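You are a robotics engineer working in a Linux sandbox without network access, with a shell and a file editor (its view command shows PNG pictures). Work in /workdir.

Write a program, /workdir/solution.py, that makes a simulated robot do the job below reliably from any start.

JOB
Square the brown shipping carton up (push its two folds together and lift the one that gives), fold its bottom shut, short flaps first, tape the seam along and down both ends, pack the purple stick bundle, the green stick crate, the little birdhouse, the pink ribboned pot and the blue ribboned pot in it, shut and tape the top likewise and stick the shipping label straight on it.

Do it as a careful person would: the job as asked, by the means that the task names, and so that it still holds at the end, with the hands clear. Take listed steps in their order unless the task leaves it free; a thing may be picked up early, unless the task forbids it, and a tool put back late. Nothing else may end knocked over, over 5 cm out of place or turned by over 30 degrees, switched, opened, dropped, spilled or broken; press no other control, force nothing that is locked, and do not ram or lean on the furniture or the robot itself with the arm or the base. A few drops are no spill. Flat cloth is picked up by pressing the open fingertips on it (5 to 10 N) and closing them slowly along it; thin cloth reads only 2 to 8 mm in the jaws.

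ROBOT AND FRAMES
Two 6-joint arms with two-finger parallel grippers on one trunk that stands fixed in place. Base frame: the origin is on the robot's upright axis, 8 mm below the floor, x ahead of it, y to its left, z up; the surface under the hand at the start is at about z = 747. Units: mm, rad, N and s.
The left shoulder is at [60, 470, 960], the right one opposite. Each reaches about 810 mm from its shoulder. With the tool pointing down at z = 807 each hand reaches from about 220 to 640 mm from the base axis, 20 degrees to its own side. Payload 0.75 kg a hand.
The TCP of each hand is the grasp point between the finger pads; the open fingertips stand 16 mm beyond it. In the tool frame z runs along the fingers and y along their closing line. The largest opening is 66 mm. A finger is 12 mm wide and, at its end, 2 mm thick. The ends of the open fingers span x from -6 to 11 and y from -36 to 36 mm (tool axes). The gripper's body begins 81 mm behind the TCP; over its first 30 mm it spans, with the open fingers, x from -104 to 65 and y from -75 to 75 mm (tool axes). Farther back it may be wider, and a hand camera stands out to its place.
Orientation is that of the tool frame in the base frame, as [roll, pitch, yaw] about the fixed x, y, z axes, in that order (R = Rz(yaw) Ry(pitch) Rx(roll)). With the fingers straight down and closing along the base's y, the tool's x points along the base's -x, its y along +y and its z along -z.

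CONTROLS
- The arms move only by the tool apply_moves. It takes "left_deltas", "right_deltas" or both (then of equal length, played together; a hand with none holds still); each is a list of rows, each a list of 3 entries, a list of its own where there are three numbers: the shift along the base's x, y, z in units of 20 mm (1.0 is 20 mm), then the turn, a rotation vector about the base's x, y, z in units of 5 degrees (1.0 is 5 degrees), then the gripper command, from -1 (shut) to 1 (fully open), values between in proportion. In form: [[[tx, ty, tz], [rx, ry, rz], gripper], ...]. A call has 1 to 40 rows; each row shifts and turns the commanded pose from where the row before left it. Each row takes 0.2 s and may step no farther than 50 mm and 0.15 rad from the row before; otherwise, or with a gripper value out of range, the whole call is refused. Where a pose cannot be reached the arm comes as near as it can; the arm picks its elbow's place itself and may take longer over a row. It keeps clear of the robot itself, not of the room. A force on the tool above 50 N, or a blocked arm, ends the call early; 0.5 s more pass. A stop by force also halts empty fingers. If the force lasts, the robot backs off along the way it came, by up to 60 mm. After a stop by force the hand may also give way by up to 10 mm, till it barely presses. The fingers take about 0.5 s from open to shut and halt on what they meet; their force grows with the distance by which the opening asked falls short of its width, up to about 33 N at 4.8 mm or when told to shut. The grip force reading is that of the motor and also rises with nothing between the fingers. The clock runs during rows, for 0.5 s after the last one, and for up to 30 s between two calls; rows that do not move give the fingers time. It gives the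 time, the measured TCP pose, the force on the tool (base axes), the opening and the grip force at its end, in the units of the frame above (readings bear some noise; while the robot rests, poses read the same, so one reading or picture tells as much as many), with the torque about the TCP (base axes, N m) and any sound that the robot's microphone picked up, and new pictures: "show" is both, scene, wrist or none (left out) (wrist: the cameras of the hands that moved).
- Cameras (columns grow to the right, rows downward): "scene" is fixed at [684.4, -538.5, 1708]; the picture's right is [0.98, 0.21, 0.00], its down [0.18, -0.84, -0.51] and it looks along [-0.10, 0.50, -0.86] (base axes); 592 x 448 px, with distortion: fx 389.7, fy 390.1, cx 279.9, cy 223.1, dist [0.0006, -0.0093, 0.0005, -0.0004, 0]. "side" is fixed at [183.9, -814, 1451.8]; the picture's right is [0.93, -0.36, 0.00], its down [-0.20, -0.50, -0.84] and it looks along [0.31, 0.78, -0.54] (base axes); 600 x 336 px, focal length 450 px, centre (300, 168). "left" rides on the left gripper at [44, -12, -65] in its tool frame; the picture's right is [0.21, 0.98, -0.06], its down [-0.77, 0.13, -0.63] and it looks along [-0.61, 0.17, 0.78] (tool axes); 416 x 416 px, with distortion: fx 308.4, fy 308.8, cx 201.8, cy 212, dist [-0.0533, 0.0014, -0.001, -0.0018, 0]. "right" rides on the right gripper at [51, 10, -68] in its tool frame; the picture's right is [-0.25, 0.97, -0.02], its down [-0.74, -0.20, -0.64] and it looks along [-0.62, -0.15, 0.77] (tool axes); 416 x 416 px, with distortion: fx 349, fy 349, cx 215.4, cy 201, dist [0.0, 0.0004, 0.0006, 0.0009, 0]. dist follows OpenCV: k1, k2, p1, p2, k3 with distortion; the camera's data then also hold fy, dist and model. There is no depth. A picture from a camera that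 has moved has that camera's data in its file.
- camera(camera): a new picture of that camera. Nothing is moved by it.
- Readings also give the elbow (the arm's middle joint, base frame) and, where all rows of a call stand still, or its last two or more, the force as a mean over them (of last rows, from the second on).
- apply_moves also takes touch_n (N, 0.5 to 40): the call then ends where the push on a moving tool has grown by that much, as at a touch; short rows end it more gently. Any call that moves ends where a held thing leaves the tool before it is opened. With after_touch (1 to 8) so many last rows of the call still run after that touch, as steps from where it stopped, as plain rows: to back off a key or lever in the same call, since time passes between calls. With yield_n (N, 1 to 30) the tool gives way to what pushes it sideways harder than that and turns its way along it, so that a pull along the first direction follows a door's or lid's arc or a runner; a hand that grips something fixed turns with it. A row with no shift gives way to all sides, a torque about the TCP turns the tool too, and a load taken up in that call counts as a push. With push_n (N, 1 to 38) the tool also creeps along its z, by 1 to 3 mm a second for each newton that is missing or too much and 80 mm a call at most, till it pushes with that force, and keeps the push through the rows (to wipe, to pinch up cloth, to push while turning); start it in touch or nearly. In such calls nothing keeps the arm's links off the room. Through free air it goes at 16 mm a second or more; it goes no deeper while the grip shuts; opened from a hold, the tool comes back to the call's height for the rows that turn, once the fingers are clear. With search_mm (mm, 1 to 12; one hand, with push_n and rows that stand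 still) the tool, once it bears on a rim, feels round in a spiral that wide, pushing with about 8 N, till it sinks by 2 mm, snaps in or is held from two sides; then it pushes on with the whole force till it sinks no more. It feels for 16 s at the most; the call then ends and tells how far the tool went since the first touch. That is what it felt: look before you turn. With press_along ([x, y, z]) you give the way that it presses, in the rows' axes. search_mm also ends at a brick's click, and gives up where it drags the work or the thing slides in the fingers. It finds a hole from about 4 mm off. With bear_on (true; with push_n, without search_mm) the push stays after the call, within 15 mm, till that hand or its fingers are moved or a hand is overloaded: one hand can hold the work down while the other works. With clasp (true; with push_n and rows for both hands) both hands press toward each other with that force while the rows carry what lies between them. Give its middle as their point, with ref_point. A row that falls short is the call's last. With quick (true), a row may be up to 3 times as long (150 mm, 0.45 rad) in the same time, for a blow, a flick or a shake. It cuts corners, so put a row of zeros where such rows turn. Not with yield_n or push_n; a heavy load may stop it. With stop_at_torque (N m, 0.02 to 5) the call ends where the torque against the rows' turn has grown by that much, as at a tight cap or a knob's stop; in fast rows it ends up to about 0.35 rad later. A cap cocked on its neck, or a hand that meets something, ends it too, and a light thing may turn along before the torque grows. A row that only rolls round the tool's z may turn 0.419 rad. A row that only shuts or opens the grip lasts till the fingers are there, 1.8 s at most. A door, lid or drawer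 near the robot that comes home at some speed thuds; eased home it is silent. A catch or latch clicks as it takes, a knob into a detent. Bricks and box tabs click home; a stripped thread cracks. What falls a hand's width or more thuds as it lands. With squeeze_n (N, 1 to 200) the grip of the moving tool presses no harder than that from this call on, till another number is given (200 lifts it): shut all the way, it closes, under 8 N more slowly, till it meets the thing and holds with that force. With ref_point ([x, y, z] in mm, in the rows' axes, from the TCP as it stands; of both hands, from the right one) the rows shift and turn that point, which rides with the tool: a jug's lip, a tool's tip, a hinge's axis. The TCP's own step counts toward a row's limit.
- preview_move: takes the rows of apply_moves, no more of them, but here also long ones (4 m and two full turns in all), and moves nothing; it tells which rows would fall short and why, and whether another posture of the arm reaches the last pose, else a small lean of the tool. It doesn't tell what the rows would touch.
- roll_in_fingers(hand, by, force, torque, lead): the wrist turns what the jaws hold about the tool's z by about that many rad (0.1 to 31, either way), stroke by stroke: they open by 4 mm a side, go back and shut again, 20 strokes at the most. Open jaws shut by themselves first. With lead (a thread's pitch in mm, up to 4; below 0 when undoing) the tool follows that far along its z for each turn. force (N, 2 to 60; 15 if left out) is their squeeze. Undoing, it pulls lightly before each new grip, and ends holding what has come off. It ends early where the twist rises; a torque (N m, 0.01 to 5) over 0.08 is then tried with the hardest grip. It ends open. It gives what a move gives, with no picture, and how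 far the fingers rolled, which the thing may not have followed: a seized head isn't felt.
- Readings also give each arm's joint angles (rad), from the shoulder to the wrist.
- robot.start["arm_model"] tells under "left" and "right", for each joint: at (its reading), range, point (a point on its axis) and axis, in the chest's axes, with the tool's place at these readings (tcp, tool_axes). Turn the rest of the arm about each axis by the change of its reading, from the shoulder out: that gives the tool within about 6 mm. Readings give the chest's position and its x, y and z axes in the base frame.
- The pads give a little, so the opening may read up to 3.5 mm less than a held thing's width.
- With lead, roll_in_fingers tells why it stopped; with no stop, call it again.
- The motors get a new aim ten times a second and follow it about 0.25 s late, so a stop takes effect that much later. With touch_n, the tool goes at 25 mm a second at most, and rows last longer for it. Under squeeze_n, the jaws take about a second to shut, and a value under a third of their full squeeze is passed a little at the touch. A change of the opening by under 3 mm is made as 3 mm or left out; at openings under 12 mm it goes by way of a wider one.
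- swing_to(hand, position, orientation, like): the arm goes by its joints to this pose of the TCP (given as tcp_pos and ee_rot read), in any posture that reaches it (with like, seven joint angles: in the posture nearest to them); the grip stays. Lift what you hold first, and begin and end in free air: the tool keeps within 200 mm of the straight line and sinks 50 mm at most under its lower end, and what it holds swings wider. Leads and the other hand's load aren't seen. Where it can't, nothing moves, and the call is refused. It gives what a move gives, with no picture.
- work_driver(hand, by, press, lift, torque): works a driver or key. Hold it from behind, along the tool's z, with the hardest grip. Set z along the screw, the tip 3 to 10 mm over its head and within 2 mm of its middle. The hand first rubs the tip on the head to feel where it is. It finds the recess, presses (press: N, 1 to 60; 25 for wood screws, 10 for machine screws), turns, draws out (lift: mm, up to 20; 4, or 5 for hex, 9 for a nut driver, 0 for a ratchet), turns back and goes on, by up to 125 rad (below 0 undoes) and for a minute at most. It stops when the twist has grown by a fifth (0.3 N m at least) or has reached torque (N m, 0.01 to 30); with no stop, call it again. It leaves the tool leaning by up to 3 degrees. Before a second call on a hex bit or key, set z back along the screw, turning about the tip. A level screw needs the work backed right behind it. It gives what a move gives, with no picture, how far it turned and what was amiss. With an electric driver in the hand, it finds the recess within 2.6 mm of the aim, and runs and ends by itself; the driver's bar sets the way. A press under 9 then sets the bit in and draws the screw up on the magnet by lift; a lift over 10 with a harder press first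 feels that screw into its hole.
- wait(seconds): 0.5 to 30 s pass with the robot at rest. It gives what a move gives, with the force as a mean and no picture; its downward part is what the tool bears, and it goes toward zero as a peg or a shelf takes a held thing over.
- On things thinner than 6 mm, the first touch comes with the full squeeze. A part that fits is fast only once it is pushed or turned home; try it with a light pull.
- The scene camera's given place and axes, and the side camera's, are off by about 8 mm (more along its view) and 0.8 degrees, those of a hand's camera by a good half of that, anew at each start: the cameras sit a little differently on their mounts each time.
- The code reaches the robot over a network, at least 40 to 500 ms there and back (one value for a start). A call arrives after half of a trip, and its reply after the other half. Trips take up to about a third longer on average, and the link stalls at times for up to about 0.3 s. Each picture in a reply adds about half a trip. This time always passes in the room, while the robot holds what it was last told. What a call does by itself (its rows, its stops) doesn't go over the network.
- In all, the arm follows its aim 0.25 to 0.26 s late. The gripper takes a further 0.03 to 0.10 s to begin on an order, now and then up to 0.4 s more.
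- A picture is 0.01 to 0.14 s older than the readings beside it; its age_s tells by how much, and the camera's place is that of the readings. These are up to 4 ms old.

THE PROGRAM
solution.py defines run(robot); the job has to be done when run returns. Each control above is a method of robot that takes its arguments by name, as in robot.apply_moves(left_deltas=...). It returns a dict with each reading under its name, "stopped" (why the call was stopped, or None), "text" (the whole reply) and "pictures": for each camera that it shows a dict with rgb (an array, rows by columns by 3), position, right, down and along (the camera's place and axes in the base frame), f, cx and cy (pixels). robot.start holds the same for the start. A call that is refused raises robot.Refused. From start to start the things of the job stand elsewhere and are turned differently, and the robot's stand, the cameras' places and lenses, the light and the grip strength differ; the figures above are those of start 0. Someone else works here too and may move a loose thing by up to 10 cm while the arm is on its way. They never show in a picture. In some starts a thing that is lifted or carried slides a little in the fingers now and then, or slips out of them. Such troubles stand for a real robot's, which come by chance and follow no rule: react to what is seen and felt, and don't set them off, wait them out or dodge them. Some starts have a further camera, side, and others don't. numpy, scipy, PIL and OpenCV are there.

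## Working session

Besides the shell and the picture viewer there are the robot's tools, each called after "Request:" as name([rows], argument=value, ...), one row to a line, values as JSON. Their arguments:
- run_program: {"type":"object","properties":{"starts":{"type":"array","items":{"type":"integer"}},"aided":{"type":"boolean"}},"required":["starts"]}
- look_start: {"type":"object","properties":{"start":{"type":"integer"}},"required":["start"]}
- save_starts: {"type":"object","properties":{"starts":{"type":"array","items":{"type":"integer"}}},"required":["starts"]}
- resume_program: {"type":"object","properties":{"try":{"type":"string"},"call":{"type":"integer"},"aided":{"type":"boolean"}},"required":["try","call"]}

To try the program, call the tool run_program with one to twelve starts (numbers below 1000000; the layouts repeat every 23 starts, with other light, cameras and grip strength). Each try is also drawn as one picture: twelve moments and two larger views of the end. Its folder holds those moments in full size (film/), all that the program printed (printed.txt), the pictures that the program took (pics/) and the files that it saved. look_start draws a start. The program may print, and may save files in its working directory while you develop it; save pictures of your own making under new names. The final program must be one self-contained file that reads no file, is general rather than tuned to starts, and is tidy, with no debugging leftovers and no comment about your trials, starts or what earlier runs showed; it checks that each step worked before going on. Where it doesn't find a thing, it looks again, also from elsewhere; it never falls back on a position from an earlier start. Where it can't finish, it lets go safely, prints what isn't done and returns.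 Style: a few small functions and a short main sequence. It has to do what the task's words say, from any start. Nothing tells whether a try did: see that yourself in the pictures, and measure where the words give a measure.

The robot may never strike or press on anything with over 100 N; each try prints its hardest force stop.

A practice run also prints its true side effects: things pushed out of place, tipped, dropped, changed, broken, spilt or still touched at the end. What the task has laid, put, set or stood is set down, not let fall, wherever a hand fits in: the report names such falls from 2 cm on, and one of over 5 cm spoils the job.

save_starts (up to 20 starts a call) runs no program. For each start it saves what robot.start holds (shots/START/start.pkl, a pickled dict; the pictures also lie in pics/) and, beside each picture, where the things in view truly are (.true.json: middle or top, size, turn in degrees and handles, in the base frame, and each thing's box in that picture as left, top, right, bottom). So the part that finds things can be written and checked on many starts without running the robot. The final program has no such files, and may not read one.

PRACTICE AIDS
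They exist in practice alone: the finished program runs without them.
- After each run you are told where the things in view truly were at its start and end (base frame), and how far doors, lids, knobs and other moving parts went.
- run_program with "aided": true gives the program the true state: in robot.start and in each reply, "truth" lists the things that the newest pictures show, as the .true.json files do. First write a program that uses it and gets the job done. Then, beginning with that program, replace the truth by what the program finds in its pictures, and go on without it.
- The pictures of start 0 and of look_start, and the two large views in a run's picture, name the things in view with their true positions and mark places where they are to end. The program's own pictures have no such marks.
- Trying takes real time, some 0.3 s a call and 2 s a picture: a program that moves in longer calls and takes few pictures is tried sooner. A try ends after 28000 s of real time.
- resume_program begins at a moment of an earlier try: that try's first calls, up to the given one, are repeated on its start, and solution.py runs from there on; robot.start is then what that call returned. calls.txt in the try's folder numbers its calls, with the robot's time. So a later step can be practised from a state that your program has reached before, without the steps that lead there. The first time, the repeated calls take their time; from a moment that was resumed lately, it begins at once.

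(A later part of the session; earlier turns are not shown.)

View /workdir/tmp/m.png

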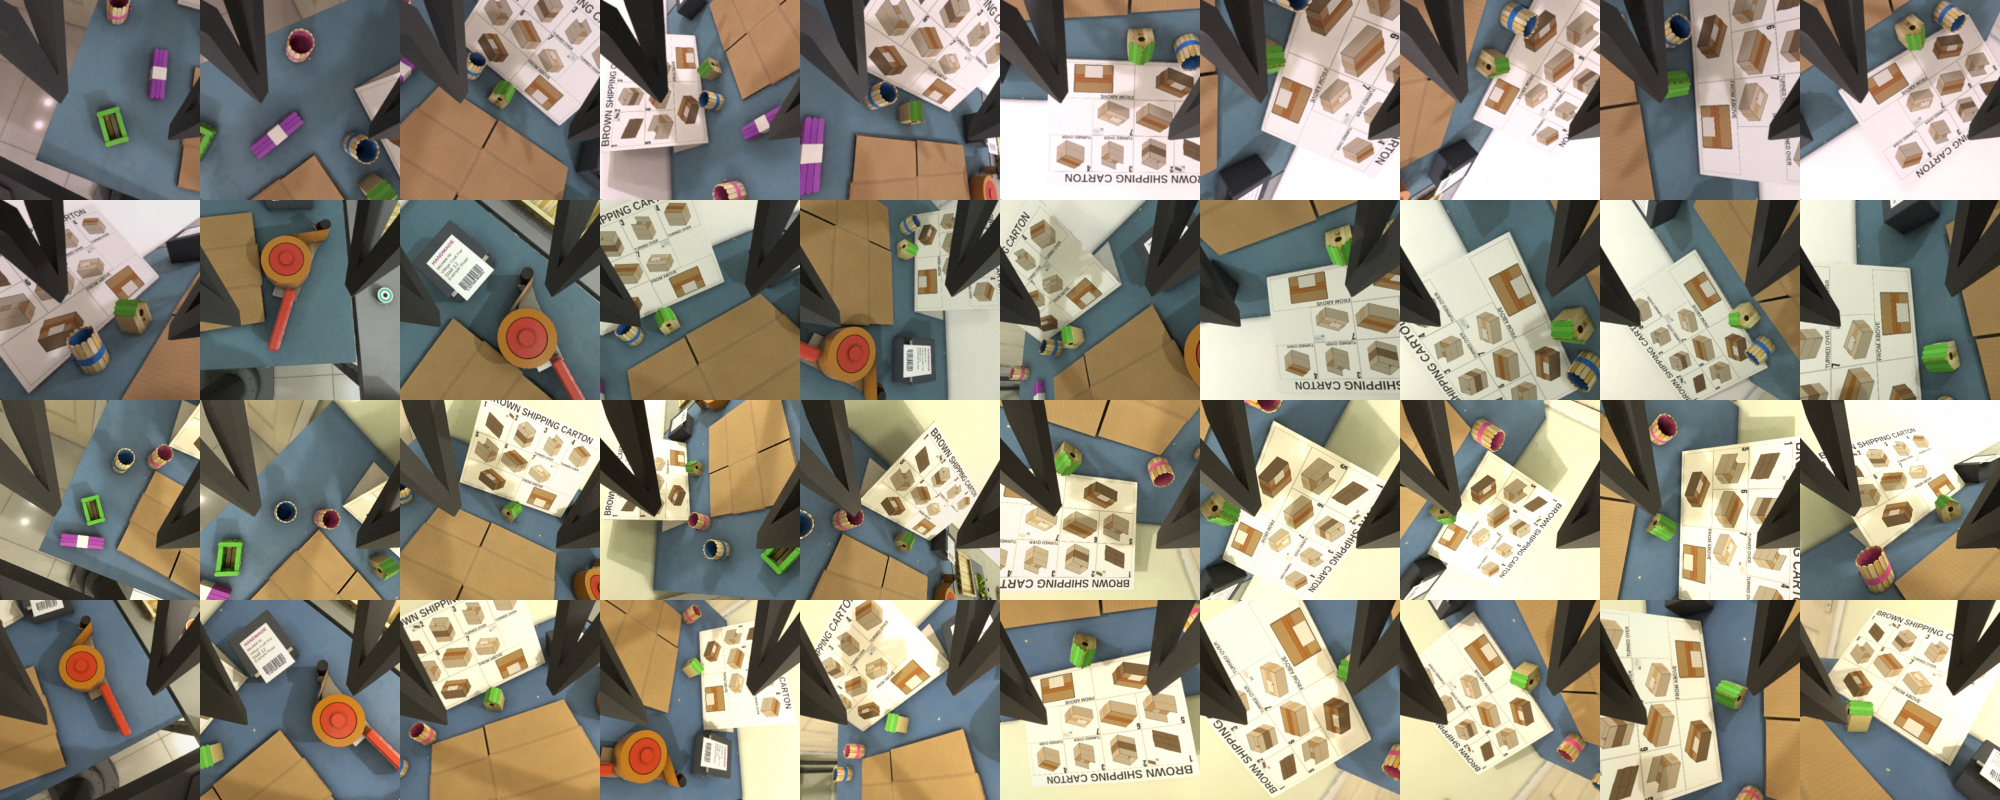

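```bash
cd /workdir && ls && wc -l src/*.py dev.py && cat src/a_arm.py src/b_shapes.py
```

```text
__pycache__
an1.py
an10.py
an11.py
an12.py
an13.py
an14.py
an15.py
an16.py
an17.py
an2.py
an3.py
an4.py
an5.py
an6.py
an7.py
an8.py
an9.py
cam.py
d.sh
dev.py
ex1.py
hands.sh
jf.py
jq.py
last.sh
lib0.py
log.txt
mont.py
pics
runs
shots
show.sh
solution.py
src
start0
tmp
zoom.py
  279 src/a_arm.py
  100 src/b_shapes.py
  157 src/c_rig.py
   88 src/f_square.py
  109 src/g_fold.py
   74 src/h_tape.py
   88 src/i_pack.py
   11 src/j_label.py
  148 dev.py
 1054 total
import re
from collections import namedtuple
from functools import lru_cache, partial
from itertools import product

import cv2
import numpy as np
from scipy import ndimage
from scipy.optimize import least_squares
from scipy.spatial import cKDTree
from scipy.spatial.transform import Rotation

X, Y, Z = np.eye(3)


class Trouble(Exception):
    """A step could not be done."""


# ---------------------------------------------------------------- geometry

def vec(*values):
    return np.array(values, float)


def unit(v):
    return np.asarray(v, float) / np.linalg.norm(v)


def spin(rotvec):
    return cv2.Rodrigues(np.asarray(rotvec, float))[0]


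def turn(axis, degrees):
    return spin(unit(axis) * np.radians(degrees))


def rotvec(matrix):
    return cv2.Rodrigues(matrix)[0][:, 0]


def axes(z, x=None, y=None):
    """The rotation with this z axis whose x (or y) axis is nearest to the given one."""
    z = unit(z)
    x = unit(np.cross(y, z) if x is None else x - z * (x @ z))
    return np.stack([x, np.cross(z, x), z], 1)


class Pose:
    """A rigid frame; `pose @ other` chains frames and `pose(points)` maps points."""

    def __init__(self, p=(0, 0, 0), R=np.eye(3)):
        self.p, self.R = np.array(p, float), np.array(R, float)

    def __matmul__(self, other):
        return Pose(self(other.p), self.R @ other.R)

    def __call__(self, points):
        return np.asarray(points, float) @ self.R.T + self.p

    def __add__(self, shift):
        return Pose(self.p + shift, self.R)

    @property
    def inv(self):
        return Pose(-self.p @ self.R, self.R.T)

    @property
    def yaw(self):
        return np.degrees(np.arctan2(self.R[1, 0], self.R[0, 0]))

    def toward(self, other, part):
        return Pose(self.p + (other.p - self.p) * part, spin(rotvec(other.R @ self.R.T) * part) @ self.R)


def placed(point, at, R):
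    """The frame with rotation R whose own `point` lies `at` the given place."""
    return Pose(at - R @ point, R)


# ---------------------------------------------------------------- arms

UPPER_ARM, FOREARM, HAND, ELBOW_CRANK, REACH = 305.9, 300.0, 199.7, 0.1974, 598
JOINT_MIN = vec(-3.054, -1.815, 0.21, -3.054, -1.832, -3.054)
JOINT_MAX = vec(3.054, 1.221, 3.106, 3.054, 2.199, 3.054)
JOINT_FRICTION = np.radians([0.24, 0.7, 0.55, 0.28, 0.33, 0.3])
JOINT_SAG = np.radians([0, 0.22, 0.1, 0.9, 0.4, 0])
JOINT_STIFFNESS = vec(150, 270, 270, 95, 95, 20)
OPEN, ROW_SECONDS = 66.0, 0.2
TIP, NO_LOAD = vec(0, 0, 16), (0.0, (0, 0, 0))


def forward(q):
    """The tool's pose and the elbow's place, from the shoulder."""
    waist = spin(Z * q[0])
    elbow = waist @ spin(Y * (q[1] + ELBOW_CRANK))[:, 2] * UPPER_ARM
    forearm = waist @ spin(Y * (q[1] + q[2]))
    R = forearm @ spin(Z * q[3]) @ spin(Y * q[4]) @ spin(Z * q[5])
    return Pose(elbow + forearm[:, 2] * FOREARM + R[:, 2] * HAND, R), elbow


def inverse(pose):
    """The joint angles for a tool pose from the shoulder, with the wrist bent either way."""
    wrist = pose.p - pose.R[:, 2] * HAND
    bend = np.arccos(np.clip((wrist @ wrist - UPPER_ARM ** 2 - FOREARM ** 2) / (2 * UPPER_ARM * FOREARM), -1, 1))
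    lift = np.arctan2(np.hypot(*wrist[:2]), wrist[2])
    lift -= np.arctan2(FOREARM * np.sin(bend), UPPER_ARM + FOREARM * np.cos(bend))
    waist = np.arctan2(wrist[1], wrist[0])
    M = (spin(Z * waist) @ spin(Y * (lift + bend))).T @ pose.R
    return [vec(waist, lift - ELBOW_CRANK, bend + ELBOW_CRANK, np.arctan2(s * M[1, 2], s * M[0, 2]),
                s * np.arccos(np.clip(M[2, 2], -1, 1)), np.arctan2(s * M[2, 1], -s * M[2, 0])) for s in (1, -1)]


def joint_margin(q):
    return min((q - JOINT_MIN).min(), (JOINT_MAX - q).min())


def slack(q):
    """How far the joints are from their limits, the arm from being stretched out and the hand from the forearm."""
    bracket = np.arccos(-0.88 * np.sin(q[4]) * np.cos(q[5]) - 0.46 * np.cos(q[4]))
    return min(joint_margin(q) - 0.04, q[2] - 0.52, bracket - 0.5)


def stride(a, b):
    """The step between two postures, in rows."""
    p, q = forward(a)[0], forward(b)[0]
    return max(np.abs(b - a).max() / 0.22, np.linalg.norm(q.p - p.p) / 44, np.linalg.norm(q.R - p.R) / 0.186)


def joint_torque(q, load, force, at):
    """N m on each joint from the arm's weight with a load (kg, place), and from a force at a point of the tool."""
    tool, elbow = forward(q)
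    wrist = tool.p - tool.R[:, 2] * HAND
    across, along = spin(Z * q[0])[:, 1], unit(wrist - elbow)
    points = np.array([Z * 0, Z * 0, elbow, wrist, wrist, wrist])
    hinges = np.array([Z, across, across, along, spin(along * q[3]) @ across, tool.R[:, 2]])
    masses = [(0.8, elbow * 0.7, 2), (0.74, elbow + (wrist - elbow) * 0.63, 3), (0.67, tool((-10, 0, -110)), 6),
              (load[0], tool(load[1]), 6)]
    levers = sum(kg * (place - points) * (np.arange(6) < carriers)[:, None] for kg, place, carriers in masses)
    weight = 9.81e-3 * (levers[:, 0] * hinges[:, 1] - levers[:, 1] * hinges[:, 0])
    return weight, 1e-3 * (np.cross(hinges, tool(at) - points) @ force)


class Step:
    """A goal for a hand: a pose or joint angles, an opening, and the force it is to press with there."""

    def __init__(self, to=None, grip=None, force=(0, 0, 0)):
        self.to, self.grip, self.force = to, grip, np.array(force, float)

    @classmethod
    def of(cls, goal):
        return goal if isinstance(goal, cls) else cls(grip=goal) if goal is None or np.isscalar(goal) else cls(goal)


def steps_of(way):
    """A way is a list of steps, poses, openings and pauses, or a list of legs that are such lists."""
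    return [step for leg in way for step in steps_of(leg)] if isinstance(way, (list, tuple)) else [Step.of(way)]


class Arm:
    """One arm: its calibration, its aim, and the lead that its soft joints need."""

    def __init__(self, name, reply):
        self.name, self.side = name, 1 if name == "left" else -1
        self.signs = vec(-self.side, 1, 1, -self.side, 1, -self.side)
        self.mount = vec(60, 470 * self.side, 960)
        self.base, self.offsets = Pose(self.mount), np.zeros(6)
        self.load, self.contact, self.cargo = NO_LOAD, TIP, TIP
        self.read(reply)
        self.grip = self.width
        self.restart()

    def read(self, reply):
        self.motors = np.array(reply[self.name + "_joint angles"])[[0, 1, 3, 4, 5, 6]] * self.signs
        self.told = Pose(reply[self.name + "_tcp_pos"],
                         Rotation.from_euler("xyz", reply[self.name + "_ee_rot"]).as_matrix())
        self.width = reply[self.name + "_grip_width"]

    def restart(self):
        """Takes the measured pose as the aim, as the robot does after a stop."""
        self.aim, self.sure = self.motors.copy(), False
        sag = 0.85 * JOINT_SAG * joint_torque(self.motors, NO_LOAD, Z * 0, TIP)[0]
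        self.command = forward(self.motors - sag)[0] + self.mount
        self.drag, self.trim, self.force = np.zeros(6), np.zeros(6), np.zeros(3)

    @property
    def row(self):
        return self.aim, self.grip, self.force

    def pose_at(self, motors):
        return self.base @ forward(motors + self.offsets)[0]

    @property
    def pose(self):
        return self.pose_at(self.motors)

    @property
    def goal(self):
        return self.pose_at(self.aim)

    def postures(self, pose):
        return [q - self.offsets for q in inverse(self.base.inv @ pose)]

    def solve(self, pose, near):
        turns = [q + 2 * np.pi * np.round((near - q) / (2 * np.pi)) for q in self.postures(pose)]
        return min(turns, key=lambda q: np.abs(q - near).sum())

    def trace(self, way):
        """The least slack along a way in the better posture, with the joint angles and openings that it passes."""
        steps, opening = [], self.grip
        for step in steps_of(way):
            opening = opening if step.grip is None else step.grip
            steps.append((steps[-1][0] if step.to is None else step.to, opening))
        options = []
        for first in self.postures(steps[0][0]):
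            rows, least = [(first, steps[0][1])], min(slack(first), 1.5 * abs(first[4]) - 0.1)
            for (a, _), (b, opening) in zip(steps, steps[1:]):
                count = int(np.linalg.norm(a.R - b.R) / 0.3 + np.linalg.norm(a.p - b.p) / 25) + 1
                for part in np.arange(1, count + 1) / count if least > -0.5 else ():
                    q = self.solve(a.toward(b, part), rows[-1][0])
                    least = min(least, slack(q), 1.5 * q[4] * np.sign(first[4]) - 0.1, 1.2 - abs(q[3] - rows[-1][0][3]))
                    rows.append((q, opening))
            options.append((min(least, 0.3) - 0.01 * abs(first[3]), rows))
        return max(options, key=lambda option: option[0])

    def body(self, q, opening):
        """Points on the forearm, the hand and what it holds."""
        tool, elbow = forward(q + self.offsets)
        forearm = Pose(elbow, spin(Z * q[0]) @ spin(Y * (q[1] + q[2])))
        held = self.width if opening == 0 == self.grip else 0
        points = [forearm(FOREARM_POINTS), tool(hand_points(round(max(opening, held)))), tool(self.cargo)]
        return self.base(np.vstack(points))

    def seconds(self, row, step, speed, rate):
        q, grip, force = row
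        if step.to is None:
            return 0
        a, b = self.pose_at(q), step.to if isinstance(step.to, Pose) else self.pose_at(step.to)
        angle = np.linalg.norm(rotvec(b.R @ a.R.T) if isinstance(step.to, Pose) else step.to - q)
        return max(np.linalg.norm(b.p - a.p) / speed, np.degrees(angle) / rate, np.linalg.norm(step.force - force) / 20)

    def leg(self, row, step, count):
        """So many rows of (joint angles, opening, force) from this row to the step; poses in a straight line."""
        q, grip, force = row
        if step.to is None:
            return [(q, grip if step.grip is None else step.grip, force)] * count
        start, rows = self.pose_at(q), []
        for part in np.arange(1, count + 1) / count:
            if isinstance(step.to, Pose):
                q = self.solve(start.toward(step.to, part), q)
                if joint_margin(q) < -0.03 or q[2] < JOINT_MIN[2] + 0.02:
                    raise Trouble(f"the {self.name} arm cannot reach {np.round(step.to.p)}")
            else:
                q = row[0] + (step.to - row[0]) * part
            opening = grip if step.grip is None else grip + (step.grip - grip) * part
            rows.append((q, opening, force + (step.force - force) * part))
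        return rows

    def correct(self):
        """A joint that fell short gets more lead; one that went too far is led the other way."""
        miss = self.aim - self.motors
        way = np.sign(miss) * (np.abs(miss) > 0.0015)
        self.trim = np.clip(self.trim + miss * (way * self.drag > 0.7), -0.03, 0.03)
        self.drag = np.where(way, way, self.drag)

    def rows_to(self, q, grip, force):
        """The shift and turn of the command that bring the motors to q, against friction and gravity."""
        step = q - self.aim
        self.drag += (np.sign(step) - self.drag) * (1 - np.exp(-np.abs(step) / 0.005))
        self.trim *= np.exp(-np.abs(step).max() / 0.5)
        torque, push = joint_torque(q, self.load, force, self.contact)
        friction = JOINT_FRICTION + np.radians(0.08) * abs(torque[1]) * vec(0, 1, 0, 0, 0, 0)
        lead = self.drag * friction - JOINT_SAG * torque + push / JOINT_STIFFNESS + self.trim
        command = forward(np.clip(q + lead, JOINT_MIN + 0.02, JOINT_MAX - 0.02))[0] + self.mount
        shift, twist = command.p - self.command.p, rotvec(command.R @ self.command.R.T)
        part = 1 / max(1, np.linalg.norm(shift) / 49, np.linalg.norm(twist) / 0.148)
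        self.aim, self.command, self.grip, self.force = q, self.command.toward(command, part), grip, force
        return [(shift * part / 20).tolist(), (np.degrees(twist) * part / 5).tolist(),
                float(np.clip(2 * grip / OPEN - 1, -1, 1))]


# ---------------------------------------------------------------- shapes

DOWN = axes(-Z, -X)
CARD, HALF_WIDTH, HALF_LENGTH, RIM, FLAP_END = 3.5, 86.7, 121.7, 47.0, 136.0
LID = RIM + 1.5 * CARD
BACK, LEFT, FRONT, RIGHT = range(4)
SHUT = (90, 90, 90, 90)


class Block:
    """A box about the origin of a frame, its upright edges rounded by some radius."""

    def __init__(self, pose, size, radius=0):
        self.pose, self.half, self.radius = pose, np.array(size, float) / 2, radius

    def distance(self, points):
        d = np.abs((points - self.pose.p) @ self.pose.R) - self.half
        flat = d[..., :2] + self.radius
        flat = np.linalg.norm(np.maximum(flat, 0), axis=-1) + np.minimum(flat.max(-1), 0) - self.radius
        return np.hypot(np.maximum(flat, 0), np.maximum(d[..., 2], 0)) + np.minimum(np.maximum(flat, d[..., 2]), 0)

    def outline(self, *levels):
        """Points round the block at levels from -1 (its foot) to 1 (its top)."""
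        angles = np.radians(np.arange(0, 360, 30 if self.radius else 45))
        ways = np.stack([np.cos(angles), np.sin(angles), 0 * angles], 1)
        ring = np.sign(ways.round(3)) * (self.half - self.radius) + ways * self.radius
        return self.pose(np.vstack([ring + Z * self.half * level for level in levels]))


class Cloud:
    """A body that is known by points on it."""

    def __init__(self, points):
        self.tree = cKDTree(points)

    def distance(self, points):
        return self.tree.query(points, distance_upper_bound=70)[0] - 20


def clearance(points, blocks):
    """The least distance of each set of points from the blocks."""
    return np.min([block.distance(points).min(-1) for block in blocks], 0)


def grid(xs, ys, zs):
    return np.stack(np.meshgrid(xs, ys, zs, indexing="ij"), -1).reshape(-1, 3).astype(float)


FOREARM_POINTS = grid((-25, 25), (-30, 30), np.linspace(30, 300, 8))


@lru_cache
def hand_points(opening):
    """Points on the fingers, their rail, both cameras and the wrist, in the tool frame."""
    parts = [grid((-18, 22), np.linspace(-76, 76, 7), (-81, -103)), grid((50, 65), (-18, 18), (-75, -95)),
             grid((-60, -85, -110), (-25, 0, 25), (-102, -143)), grid((-35, 0, 35), (-35, 0, 35), (-130, -165, -200))]
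    for z in (16, 6, -6, -20, -34, -48, -65):
        half, thick = np.interp(z, (-48, 16), (27, 6)), np.interp(z, (-48, 16), (26, 3))
        parts += [grid((-half, 0, half), side * (opening / 2 + vec(0, thick)), (z,)) for side in (1, -1)]
    return np.vstack(parts)


class Carton:
    """The tube about its middle: x to the back wall, y to the left one, z to the upper flaps.

    Shear and flap angles are in degrees; a flap counts inward from the plane of its wall."""

    def __init__(self, pose, shear=0, upper=(0, 0, 0, 0), lower=(0, 0, 0, 0)):
        self.pose, self.shear, self.upper, self.lower = pose, shear, np.array(upper, float), np.array(lower, float)

    def but(self, **changes):
        return Carton(**{**vars(self), **changes})

    def wall(self, side):
        """The middle of a wall, with x pointing out of the carton."""
        skew, R = turn(Z, -self.shear), turn(Z, 90 * side)
        if side in (BACK, FRONT):
            return self.pose @ Pose(skew @ R @ X * HALF_WIDTH, R)
        return self.pose @ Pose(R @ X * HALF_LENGTH, skew @ R)

    def flap(self, side, angle, end=1):
        """The middle of a flap's hinge, with z along the flap and x out of its outer face."""
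        height = RIM + CARD * (side in (BACK, FRONT))
        return self.wall(side) @ Pose(Z * height * end, turn(X, 90 - 90 * end) @ turn(Y, -angle))

    def bulk(self):
        """The carton as one solid, and the flaps that stand out from it."""
        top, foot = (max(LID, RIM + 89 * np.cos(np.radians(angles)).max()) for angles in (self.upper, self.lower))
        skew = 2 * HALF_WIDTH * abs(np.sin(np.radians(self.shear)))
        size = (2 * HALF_WIDTH + CARD, 2 * HALF_LENGTH + CARD + skew, top + foot)
        return [Block(self.pose @ Pose(Z * (top - foot) / 2), size)] + [
            Block(self.flap(side, angle) @ Pose((-15, 0, 44)), (34, 240 - 70 * (side % 2), 88))
            for side, angle in enumerate(self.upper) if angle < 0]

    def lining(self):
        """The walls and upper flaps, thickened outward, for work inside the carton."""
        return [Block(frame @ Pose((40 - CARD / 2, 0, middle)), (80, 240 - 70 * (side % 2), height)) for side in range(4)
                for frame, middle, height in ((self.wall(side), 0, 100), (self.flap(side, self.upper[side]), 44, 88))]
```

```bash
cd /workdir && cat src/c_rig.py src/f_square.py
```

```text
# ---------------------------------------------------------------- moving

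class Rig:
    """The robot with both arms, moved in true poses."""

    def __init__(self, robot):
        self.robot, self.room = robot, {}
        self.left, self.right = self.arms = Arm("left", robot.start), Arm("right", robot.start)

    def note(self, reply):
        self.reply = reply
        for arm in self.arms:
            arm.read(reply)
        return reply

    def play(self, tracks):
        """Runs lists of (joint angles, opening, force), one entry a row; an arm without a list keeps its aim."""
        count, done = len(next(iter(tracks.values()))), 0
        tracks = {arm: tracks.get(arm, [arm.row] * count) for arm in self.arms}
        while done < count:
            rows = {arm.name + "_deltas": [arm.rows_to(*entry) for entry in track[done:done + 40]]
                    for arm, track in tracks.items()}
            stopped = self.note(self.robot.apply_moves(**rows))["stopped"]
            if not stopped:
                done += 40
                continue
            for arm in self.arms:
                arm.restart()
            if "left the tool" not in stopped:
                raise Trouble(stopped)
            done = min(done + int(re.search(r"\d+|$", stopped)[0] or 40) - 1, count - 1)

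    def move(self, ways, speed=130, rate=32):
        """Leads each arm along its way, step by step in time with the other."""
        tracks = {arm: [arm.row] for arm in ways}
        for stage in zip(*map(steps_of, ways.values())):
            stage = dict(zip(ways, stage))
            seconds = max(arm.seconds(tracks[arm][-1], step, speed, rate) for arm, step in stage.items())
            for arm, step in stage.items():
                tracks[arm] += arm.leg(tracks[arm][-1], step, max(1, int(np.ceil(seconds / ROW_SECONDS - 0.01))))
        self.play(self.smooth(tracks))

    @staticmethod
    def smooth(tracks):
        """Splits the rows that are too long."""
        out = {arm: [] for arm in tracks}
        for k in range(1, len(next(iter(tracks.values())))):
            parts = int(max(stride(t[k - 1][0], t[k][0]) for t in tracks.values())) + 1
            for arm, t in tracks.items():
                out[arm] += [(q, *t[k][1:]) for q in np.linspace(t[k - 1][0], t[k][0], parts + 1)[1:]]
        return out

    def go(self, arm, *way, **pace):
        self.move({arm: way}, **pace)

    def both(self, ways, **pace):
        self.move(dict(zip(self.arms, ways)), **pace)

    def settle(self, *arms, within=1.5):
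        """In free air, trims the commands until the hands are at their aims."""
        for _ in range(4):
            off = [arm for arm in arms if np.linalg.norm(arm.pose.p - arm.goal.p) > within]
            if not off:
                return
            for arm in off:
                arm.correct()
            self.play({arm: [arm.row] for arm in off})

    def swing(self, arm):
        """Tells the robot the arm's command and posture outright, where rows only tell changes."""
        try:
            self.note(self.robot.swing_to(hand=arm.name, position=arm.command.p.tolist(),
                                          orientation=Rotation.from_matrix(arm.command.R).as_euler("xyz").tolist(),
                                          like=np.insert(arm.aim * arm.signs, 2, 0).tolist()))
        except self.robot.Refused as refusal:
            arm.restart()
            raise Trouble(str(refusal))
        arm.sure = True

    def other(self, arm):
        return self.arms[arm is self.left]

    def blocks(self, arm, without=()):
        """What is in an arm's way."""
        other = self.other(arm)
        room = {**self.room, "other arm": [Cloud(other.body(other.aim, other.grip))]}
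        return [block for name, blocks in room.items() if name not in without for block in blocks]

    @staticmethod
    def leeway(arm, way, blocks, needed=-15):
        """The least room along a way, in mm: to the blocks, and to the arm's limits at 100 mm a radian."""
        if np.linalg.norm(steps_of(way)[0].to(-Z * HAND) - arm.mount) > REACH + 15:
            return -np.inf
        least, rows = arm.trace(way)
        if 100 * least < needed:
            return 100 * least - 100
        return min(100 * least, clearance(np.vstack([arm.body(*row) for row in rows]), blocks))

    def choose(self, arm, ways, without=(), enough=15, least=-8):
        """The first of the ways with enough leeway, else the one with the most."""
        blocks, best = self.blocks(arm, without), None
        for way in ways:
            leeway = self.leeway(arm, way, blocks, least)
            if leeway > least:
                least, best = leeway, way
            if leeway >= enough:
                break
        if best is None:
            raise Trouble(f"the {arm.name} arm has no room for its work")
        return best

    def route(self, arm, goal, opening):
        """Postures that lead the arm through free air to a goal."""
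        blocks, chance = self.blocks(arm), np.random.default_rng(0)
        parts = np.linspace(0, 1, 8 + int(2 * stride(arm.aim, goal)))[:, None]
        bulges = np.hstack([np.interp(parts, (0, 0.1, 0.5, 0.9, 1), row) for row in np.eye(5)[1:4]])
        line = arm.aim + (goal - arm.aim) * np.interp(parts, (0, 0.1, 0.9, 1), (0, 0.04, 0.96, 1))
        best, detour, route = -np.inf, np.zeros((3, 6)), line
        for trial in range(150):
            bends = -vec(0, 0.1, 0, 0, 0, 0) * trial + np.zeros((3, 1))
            if trial > 6:
                bends = 0.9 * detour + chance.normal(0, chance.uniform(0.03, 0.3), (3, 6)) * (1, 1, 1, 1, 0, 1)
            way = np.clip(line + bulges @ bends, np.minimum(JOINT_MIN + 0.1, line), np.maximum(JOINT_MAX - 0.1, line))
            points = np.array([arm.body(q, opening) for q in way])
            room = np.minimum(clearance(points, blocks), [100 * slack(q) + 30 for q in way])
            wanted = np.min([room[k] - 3 + 0.2 * np.abs(points - points[k]).max((1, 2)) for k in (0, -1)], 0)
            spare = (room - np.minimum(wanted, 30)).min()
            if spare > best:
                best, detour, route = spare, bends, way
            if best >= -trial / 10:
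                return route
        if best < -22:
            raise Trouble(f"the {arm.name} arm finds no free way")
        return route

    def travel(self, ways):
        """Takes the arms through free air to the first steps of their ways, in postures that suit the rest."""
        for arm, way in ways.items():
            goal, opening = arm.trace(way)[1][0]
            route = list(self.route(arm, goal, max(opening, arm.grip)))
            if goal[4] * arm.aim[4] < 0:
                route = self.flip_wrist(arm, route)
            self.play(self.smooth({arm: [arm.row] + [(q, opening, Z * 0) for q in route]}))
            if not arm.sure or np.abs(arm.motors - goal).max() > 0.5:
                self.swing(arm)
        self.settle(*ways)

    def flip_wrist(self, arm, route):
        """Follows a route until the wrist is bent the other way; rows cannot lead it through straight."""
        bends = np.array(route)[:, 4] * np.sign(arm.aim[4])
        before, after = max((bends > 0.15).sum(), 1), min((bends > -0.15).sum(), len(route) - 1)
        self.play(self.smooth({arm: [arm.row] + [(q, arm.grip, Z * 0) for q in route[:before]]}))
        arm.aim, arm.command = route[after], forward(route[after])[0] + arm.mount
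        self.swing(arm)
        return route[after:]


# ---------------------------------------------------------------- squaring and turning the carton

def pad(side, opening=OPEN):
    """The end of one finger's pad, in the tool frame."""
    return TIP + Y * side * opening / 2


def by_arm(rig, pairs):
    return dict(zip(rig.arms, zip(*pairs)))


NAIL = vec(8, 0, 16)
FLAT, HELD = (2, 0, 17, 8), (110, 41, 55, 55, 4)
SQUARING = [(40, 0, 17, 8, 9), (60, 1, 18, 8, 6.5), (75, 6, 24, 8, 5), (90, 14, 30, 10, 5), (107, 26, 36, 14, 5),
            (125, 42, 42, 30, 5), (140, 52, 48, 45, 5), HELD]


def squeeze(flat, plan, opened, tipped, left_lean, right_lean, force, gap=0, lifts=(0, 0)):
    """Steps for both hands that push the carton's two folds together while it is opened by so many degrees."""
    *spots, slide = plan
    foot = Y * (slide * (1 - np.cos(np.radians(min(opened, 75)))) / 0.74 - 120) + Z * CARD
    left = foot + turn(X, tipped) @ Y * 240 + X * spots[0]
    right = foot - turn(X, tipped - opened) @ Y * 170 + X * spots[1]
    push = flat.R @ unit(left - right) * force
    return [Step(flat @ placed(NAIL, fold + vec(0, side * gap, lift), turn(X, -side * tilt) @ turn(Z, 90 * side) @ DOWN),
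                 16, -side * push) for side, fold, tilt, lift in zip((1, -1), (left, right), (left_lean, right_lean), lifts)]


def break_open(rig, flat, plan, height):
    """Pushes the folds together and lifts the right one; tells whether the carton gave.

    It gives only if the fingertips bear on the creases themselves, so their heights are taken from the table."""
    def hands(*row):
        return by_arm(rig, [squeeze(flat, plan, *row)])

    def nails():
        return np.array([flat.inv(arm.pose(NAIL)) for arm in rig.arms])

    rig.travel(by_arm(rig, [squeeze(flat, plan, *row) for row in [(*FLAT, 0, 9, (100, 100)), (*FLAT, 0), *SQUARING]]))
    rig.move(hands(*FLAT, 0, 9, (12, 6)), speed=90)
    rig.settle(*rig.arms)
    rig.move({arm: [Step(way[0].to, None, -3 * Z)] for arm, way in hands(*FLAT, 0, 9, (-4, -12)).items()}, speed=25)
    wanted = nails()[:, 2] + (0.3, height)
    lifts = wanted - (CARD, CARD + 6)
    for _ in range(4):
        rig.move(hands(*FLAT, 0, 9, lifts), speed=25)
        rig.move(hands(*FLAT, 3, 0, lifts), speed=25)
        miss = nails()[:, 2] - wanted;log('miss',miss,wanted)
        if np.abs(miss).max() < 0.9:
            break
        lifts -= miss
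    rig.move(hands(*FLAT, 8, 0, lifts))
    flat_span = np.linalg.norm(np.diff(nails(), axis=0));log('span',flat_span)
    if flat_span > 398:
        for row in ((5, 12), (8, 18), (15, 16), (27, 12)):
            rig.move(hands(row[0], *FLAT[1:], row[1], 0, lifts), speed=30);probe(rig,row)
        log('span',np.linalg.norm(np.diff(nails(), axis=0)))
        if 6 < flat_span - np.linalg.norm(np.diff(nails(), axis=0)) < 24:
            return True
    rig.move(hands(*FLAT, 4, 0, lifts), speed=50)
    rig.move(hands(*FLAT, 0, 12, (5, 5)))
    rig.move(hands(*FLAT, 0, 12, (100, 100)))
    return False


def carried(start, end, table):
    """Poses of the carton from one rest to another, clear of the table in between."""
    corners = grid((-90, 90), (0,), (-FLAP_END, FLAP_END))
    poses = [start.toward(end, part) for part in np.linspace(0, 1, 7)]
    return [pose + Z * (table + 25 - pose(corners)[:, 2].min()) for pose in poses] + [end + -Z * 2]


def upending(box, place, table, slant, along, roll):
    """The way of a hand that takes the lying carton by its uppermost flap and stands it at a place."""
    grip = box.pose.inv @ box.flap(BACK, -8) @ placed(TIP, vec(0, along, 52), turn(X, slant) @ axes(-Z, y=X * roll))
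    before, after = (pose @ grip @ Pose(-Z * 60) for pose in (box.pose, place))
    carry = [pose @ grip for pose in carried(box.pose, place, table)]
    return [Step(before, 50), box.pose @ grip, None, 0, 0, 0, 0, *carry, None, 50, 50, 50, after]


def toppling(box, place, table, pitch, roll):
    """The way of a hand that takes the upturned carton by the end of a flap it stands on and lays it on its side."""
    grip = placed(TIP, vec(-HALF_WIDTH, -91, 24 - FLAP_END), turn(X, -pitch) @ axes(Y, y=X * roll))
    carry = [pose @ grip for pose in carried(box.pose, place, table)]
    return [Step(box.pose @ (grip + vec(0, -55, 110)), 30), box.pose @ (grip + -Y * 50), box.pose @ grip, None, 0, 0, 0, 0,
            *carry, Step(place @ (grip + -X * 6), 16), None, None, place @ (grip + vec(-6, -65, 15))]
```

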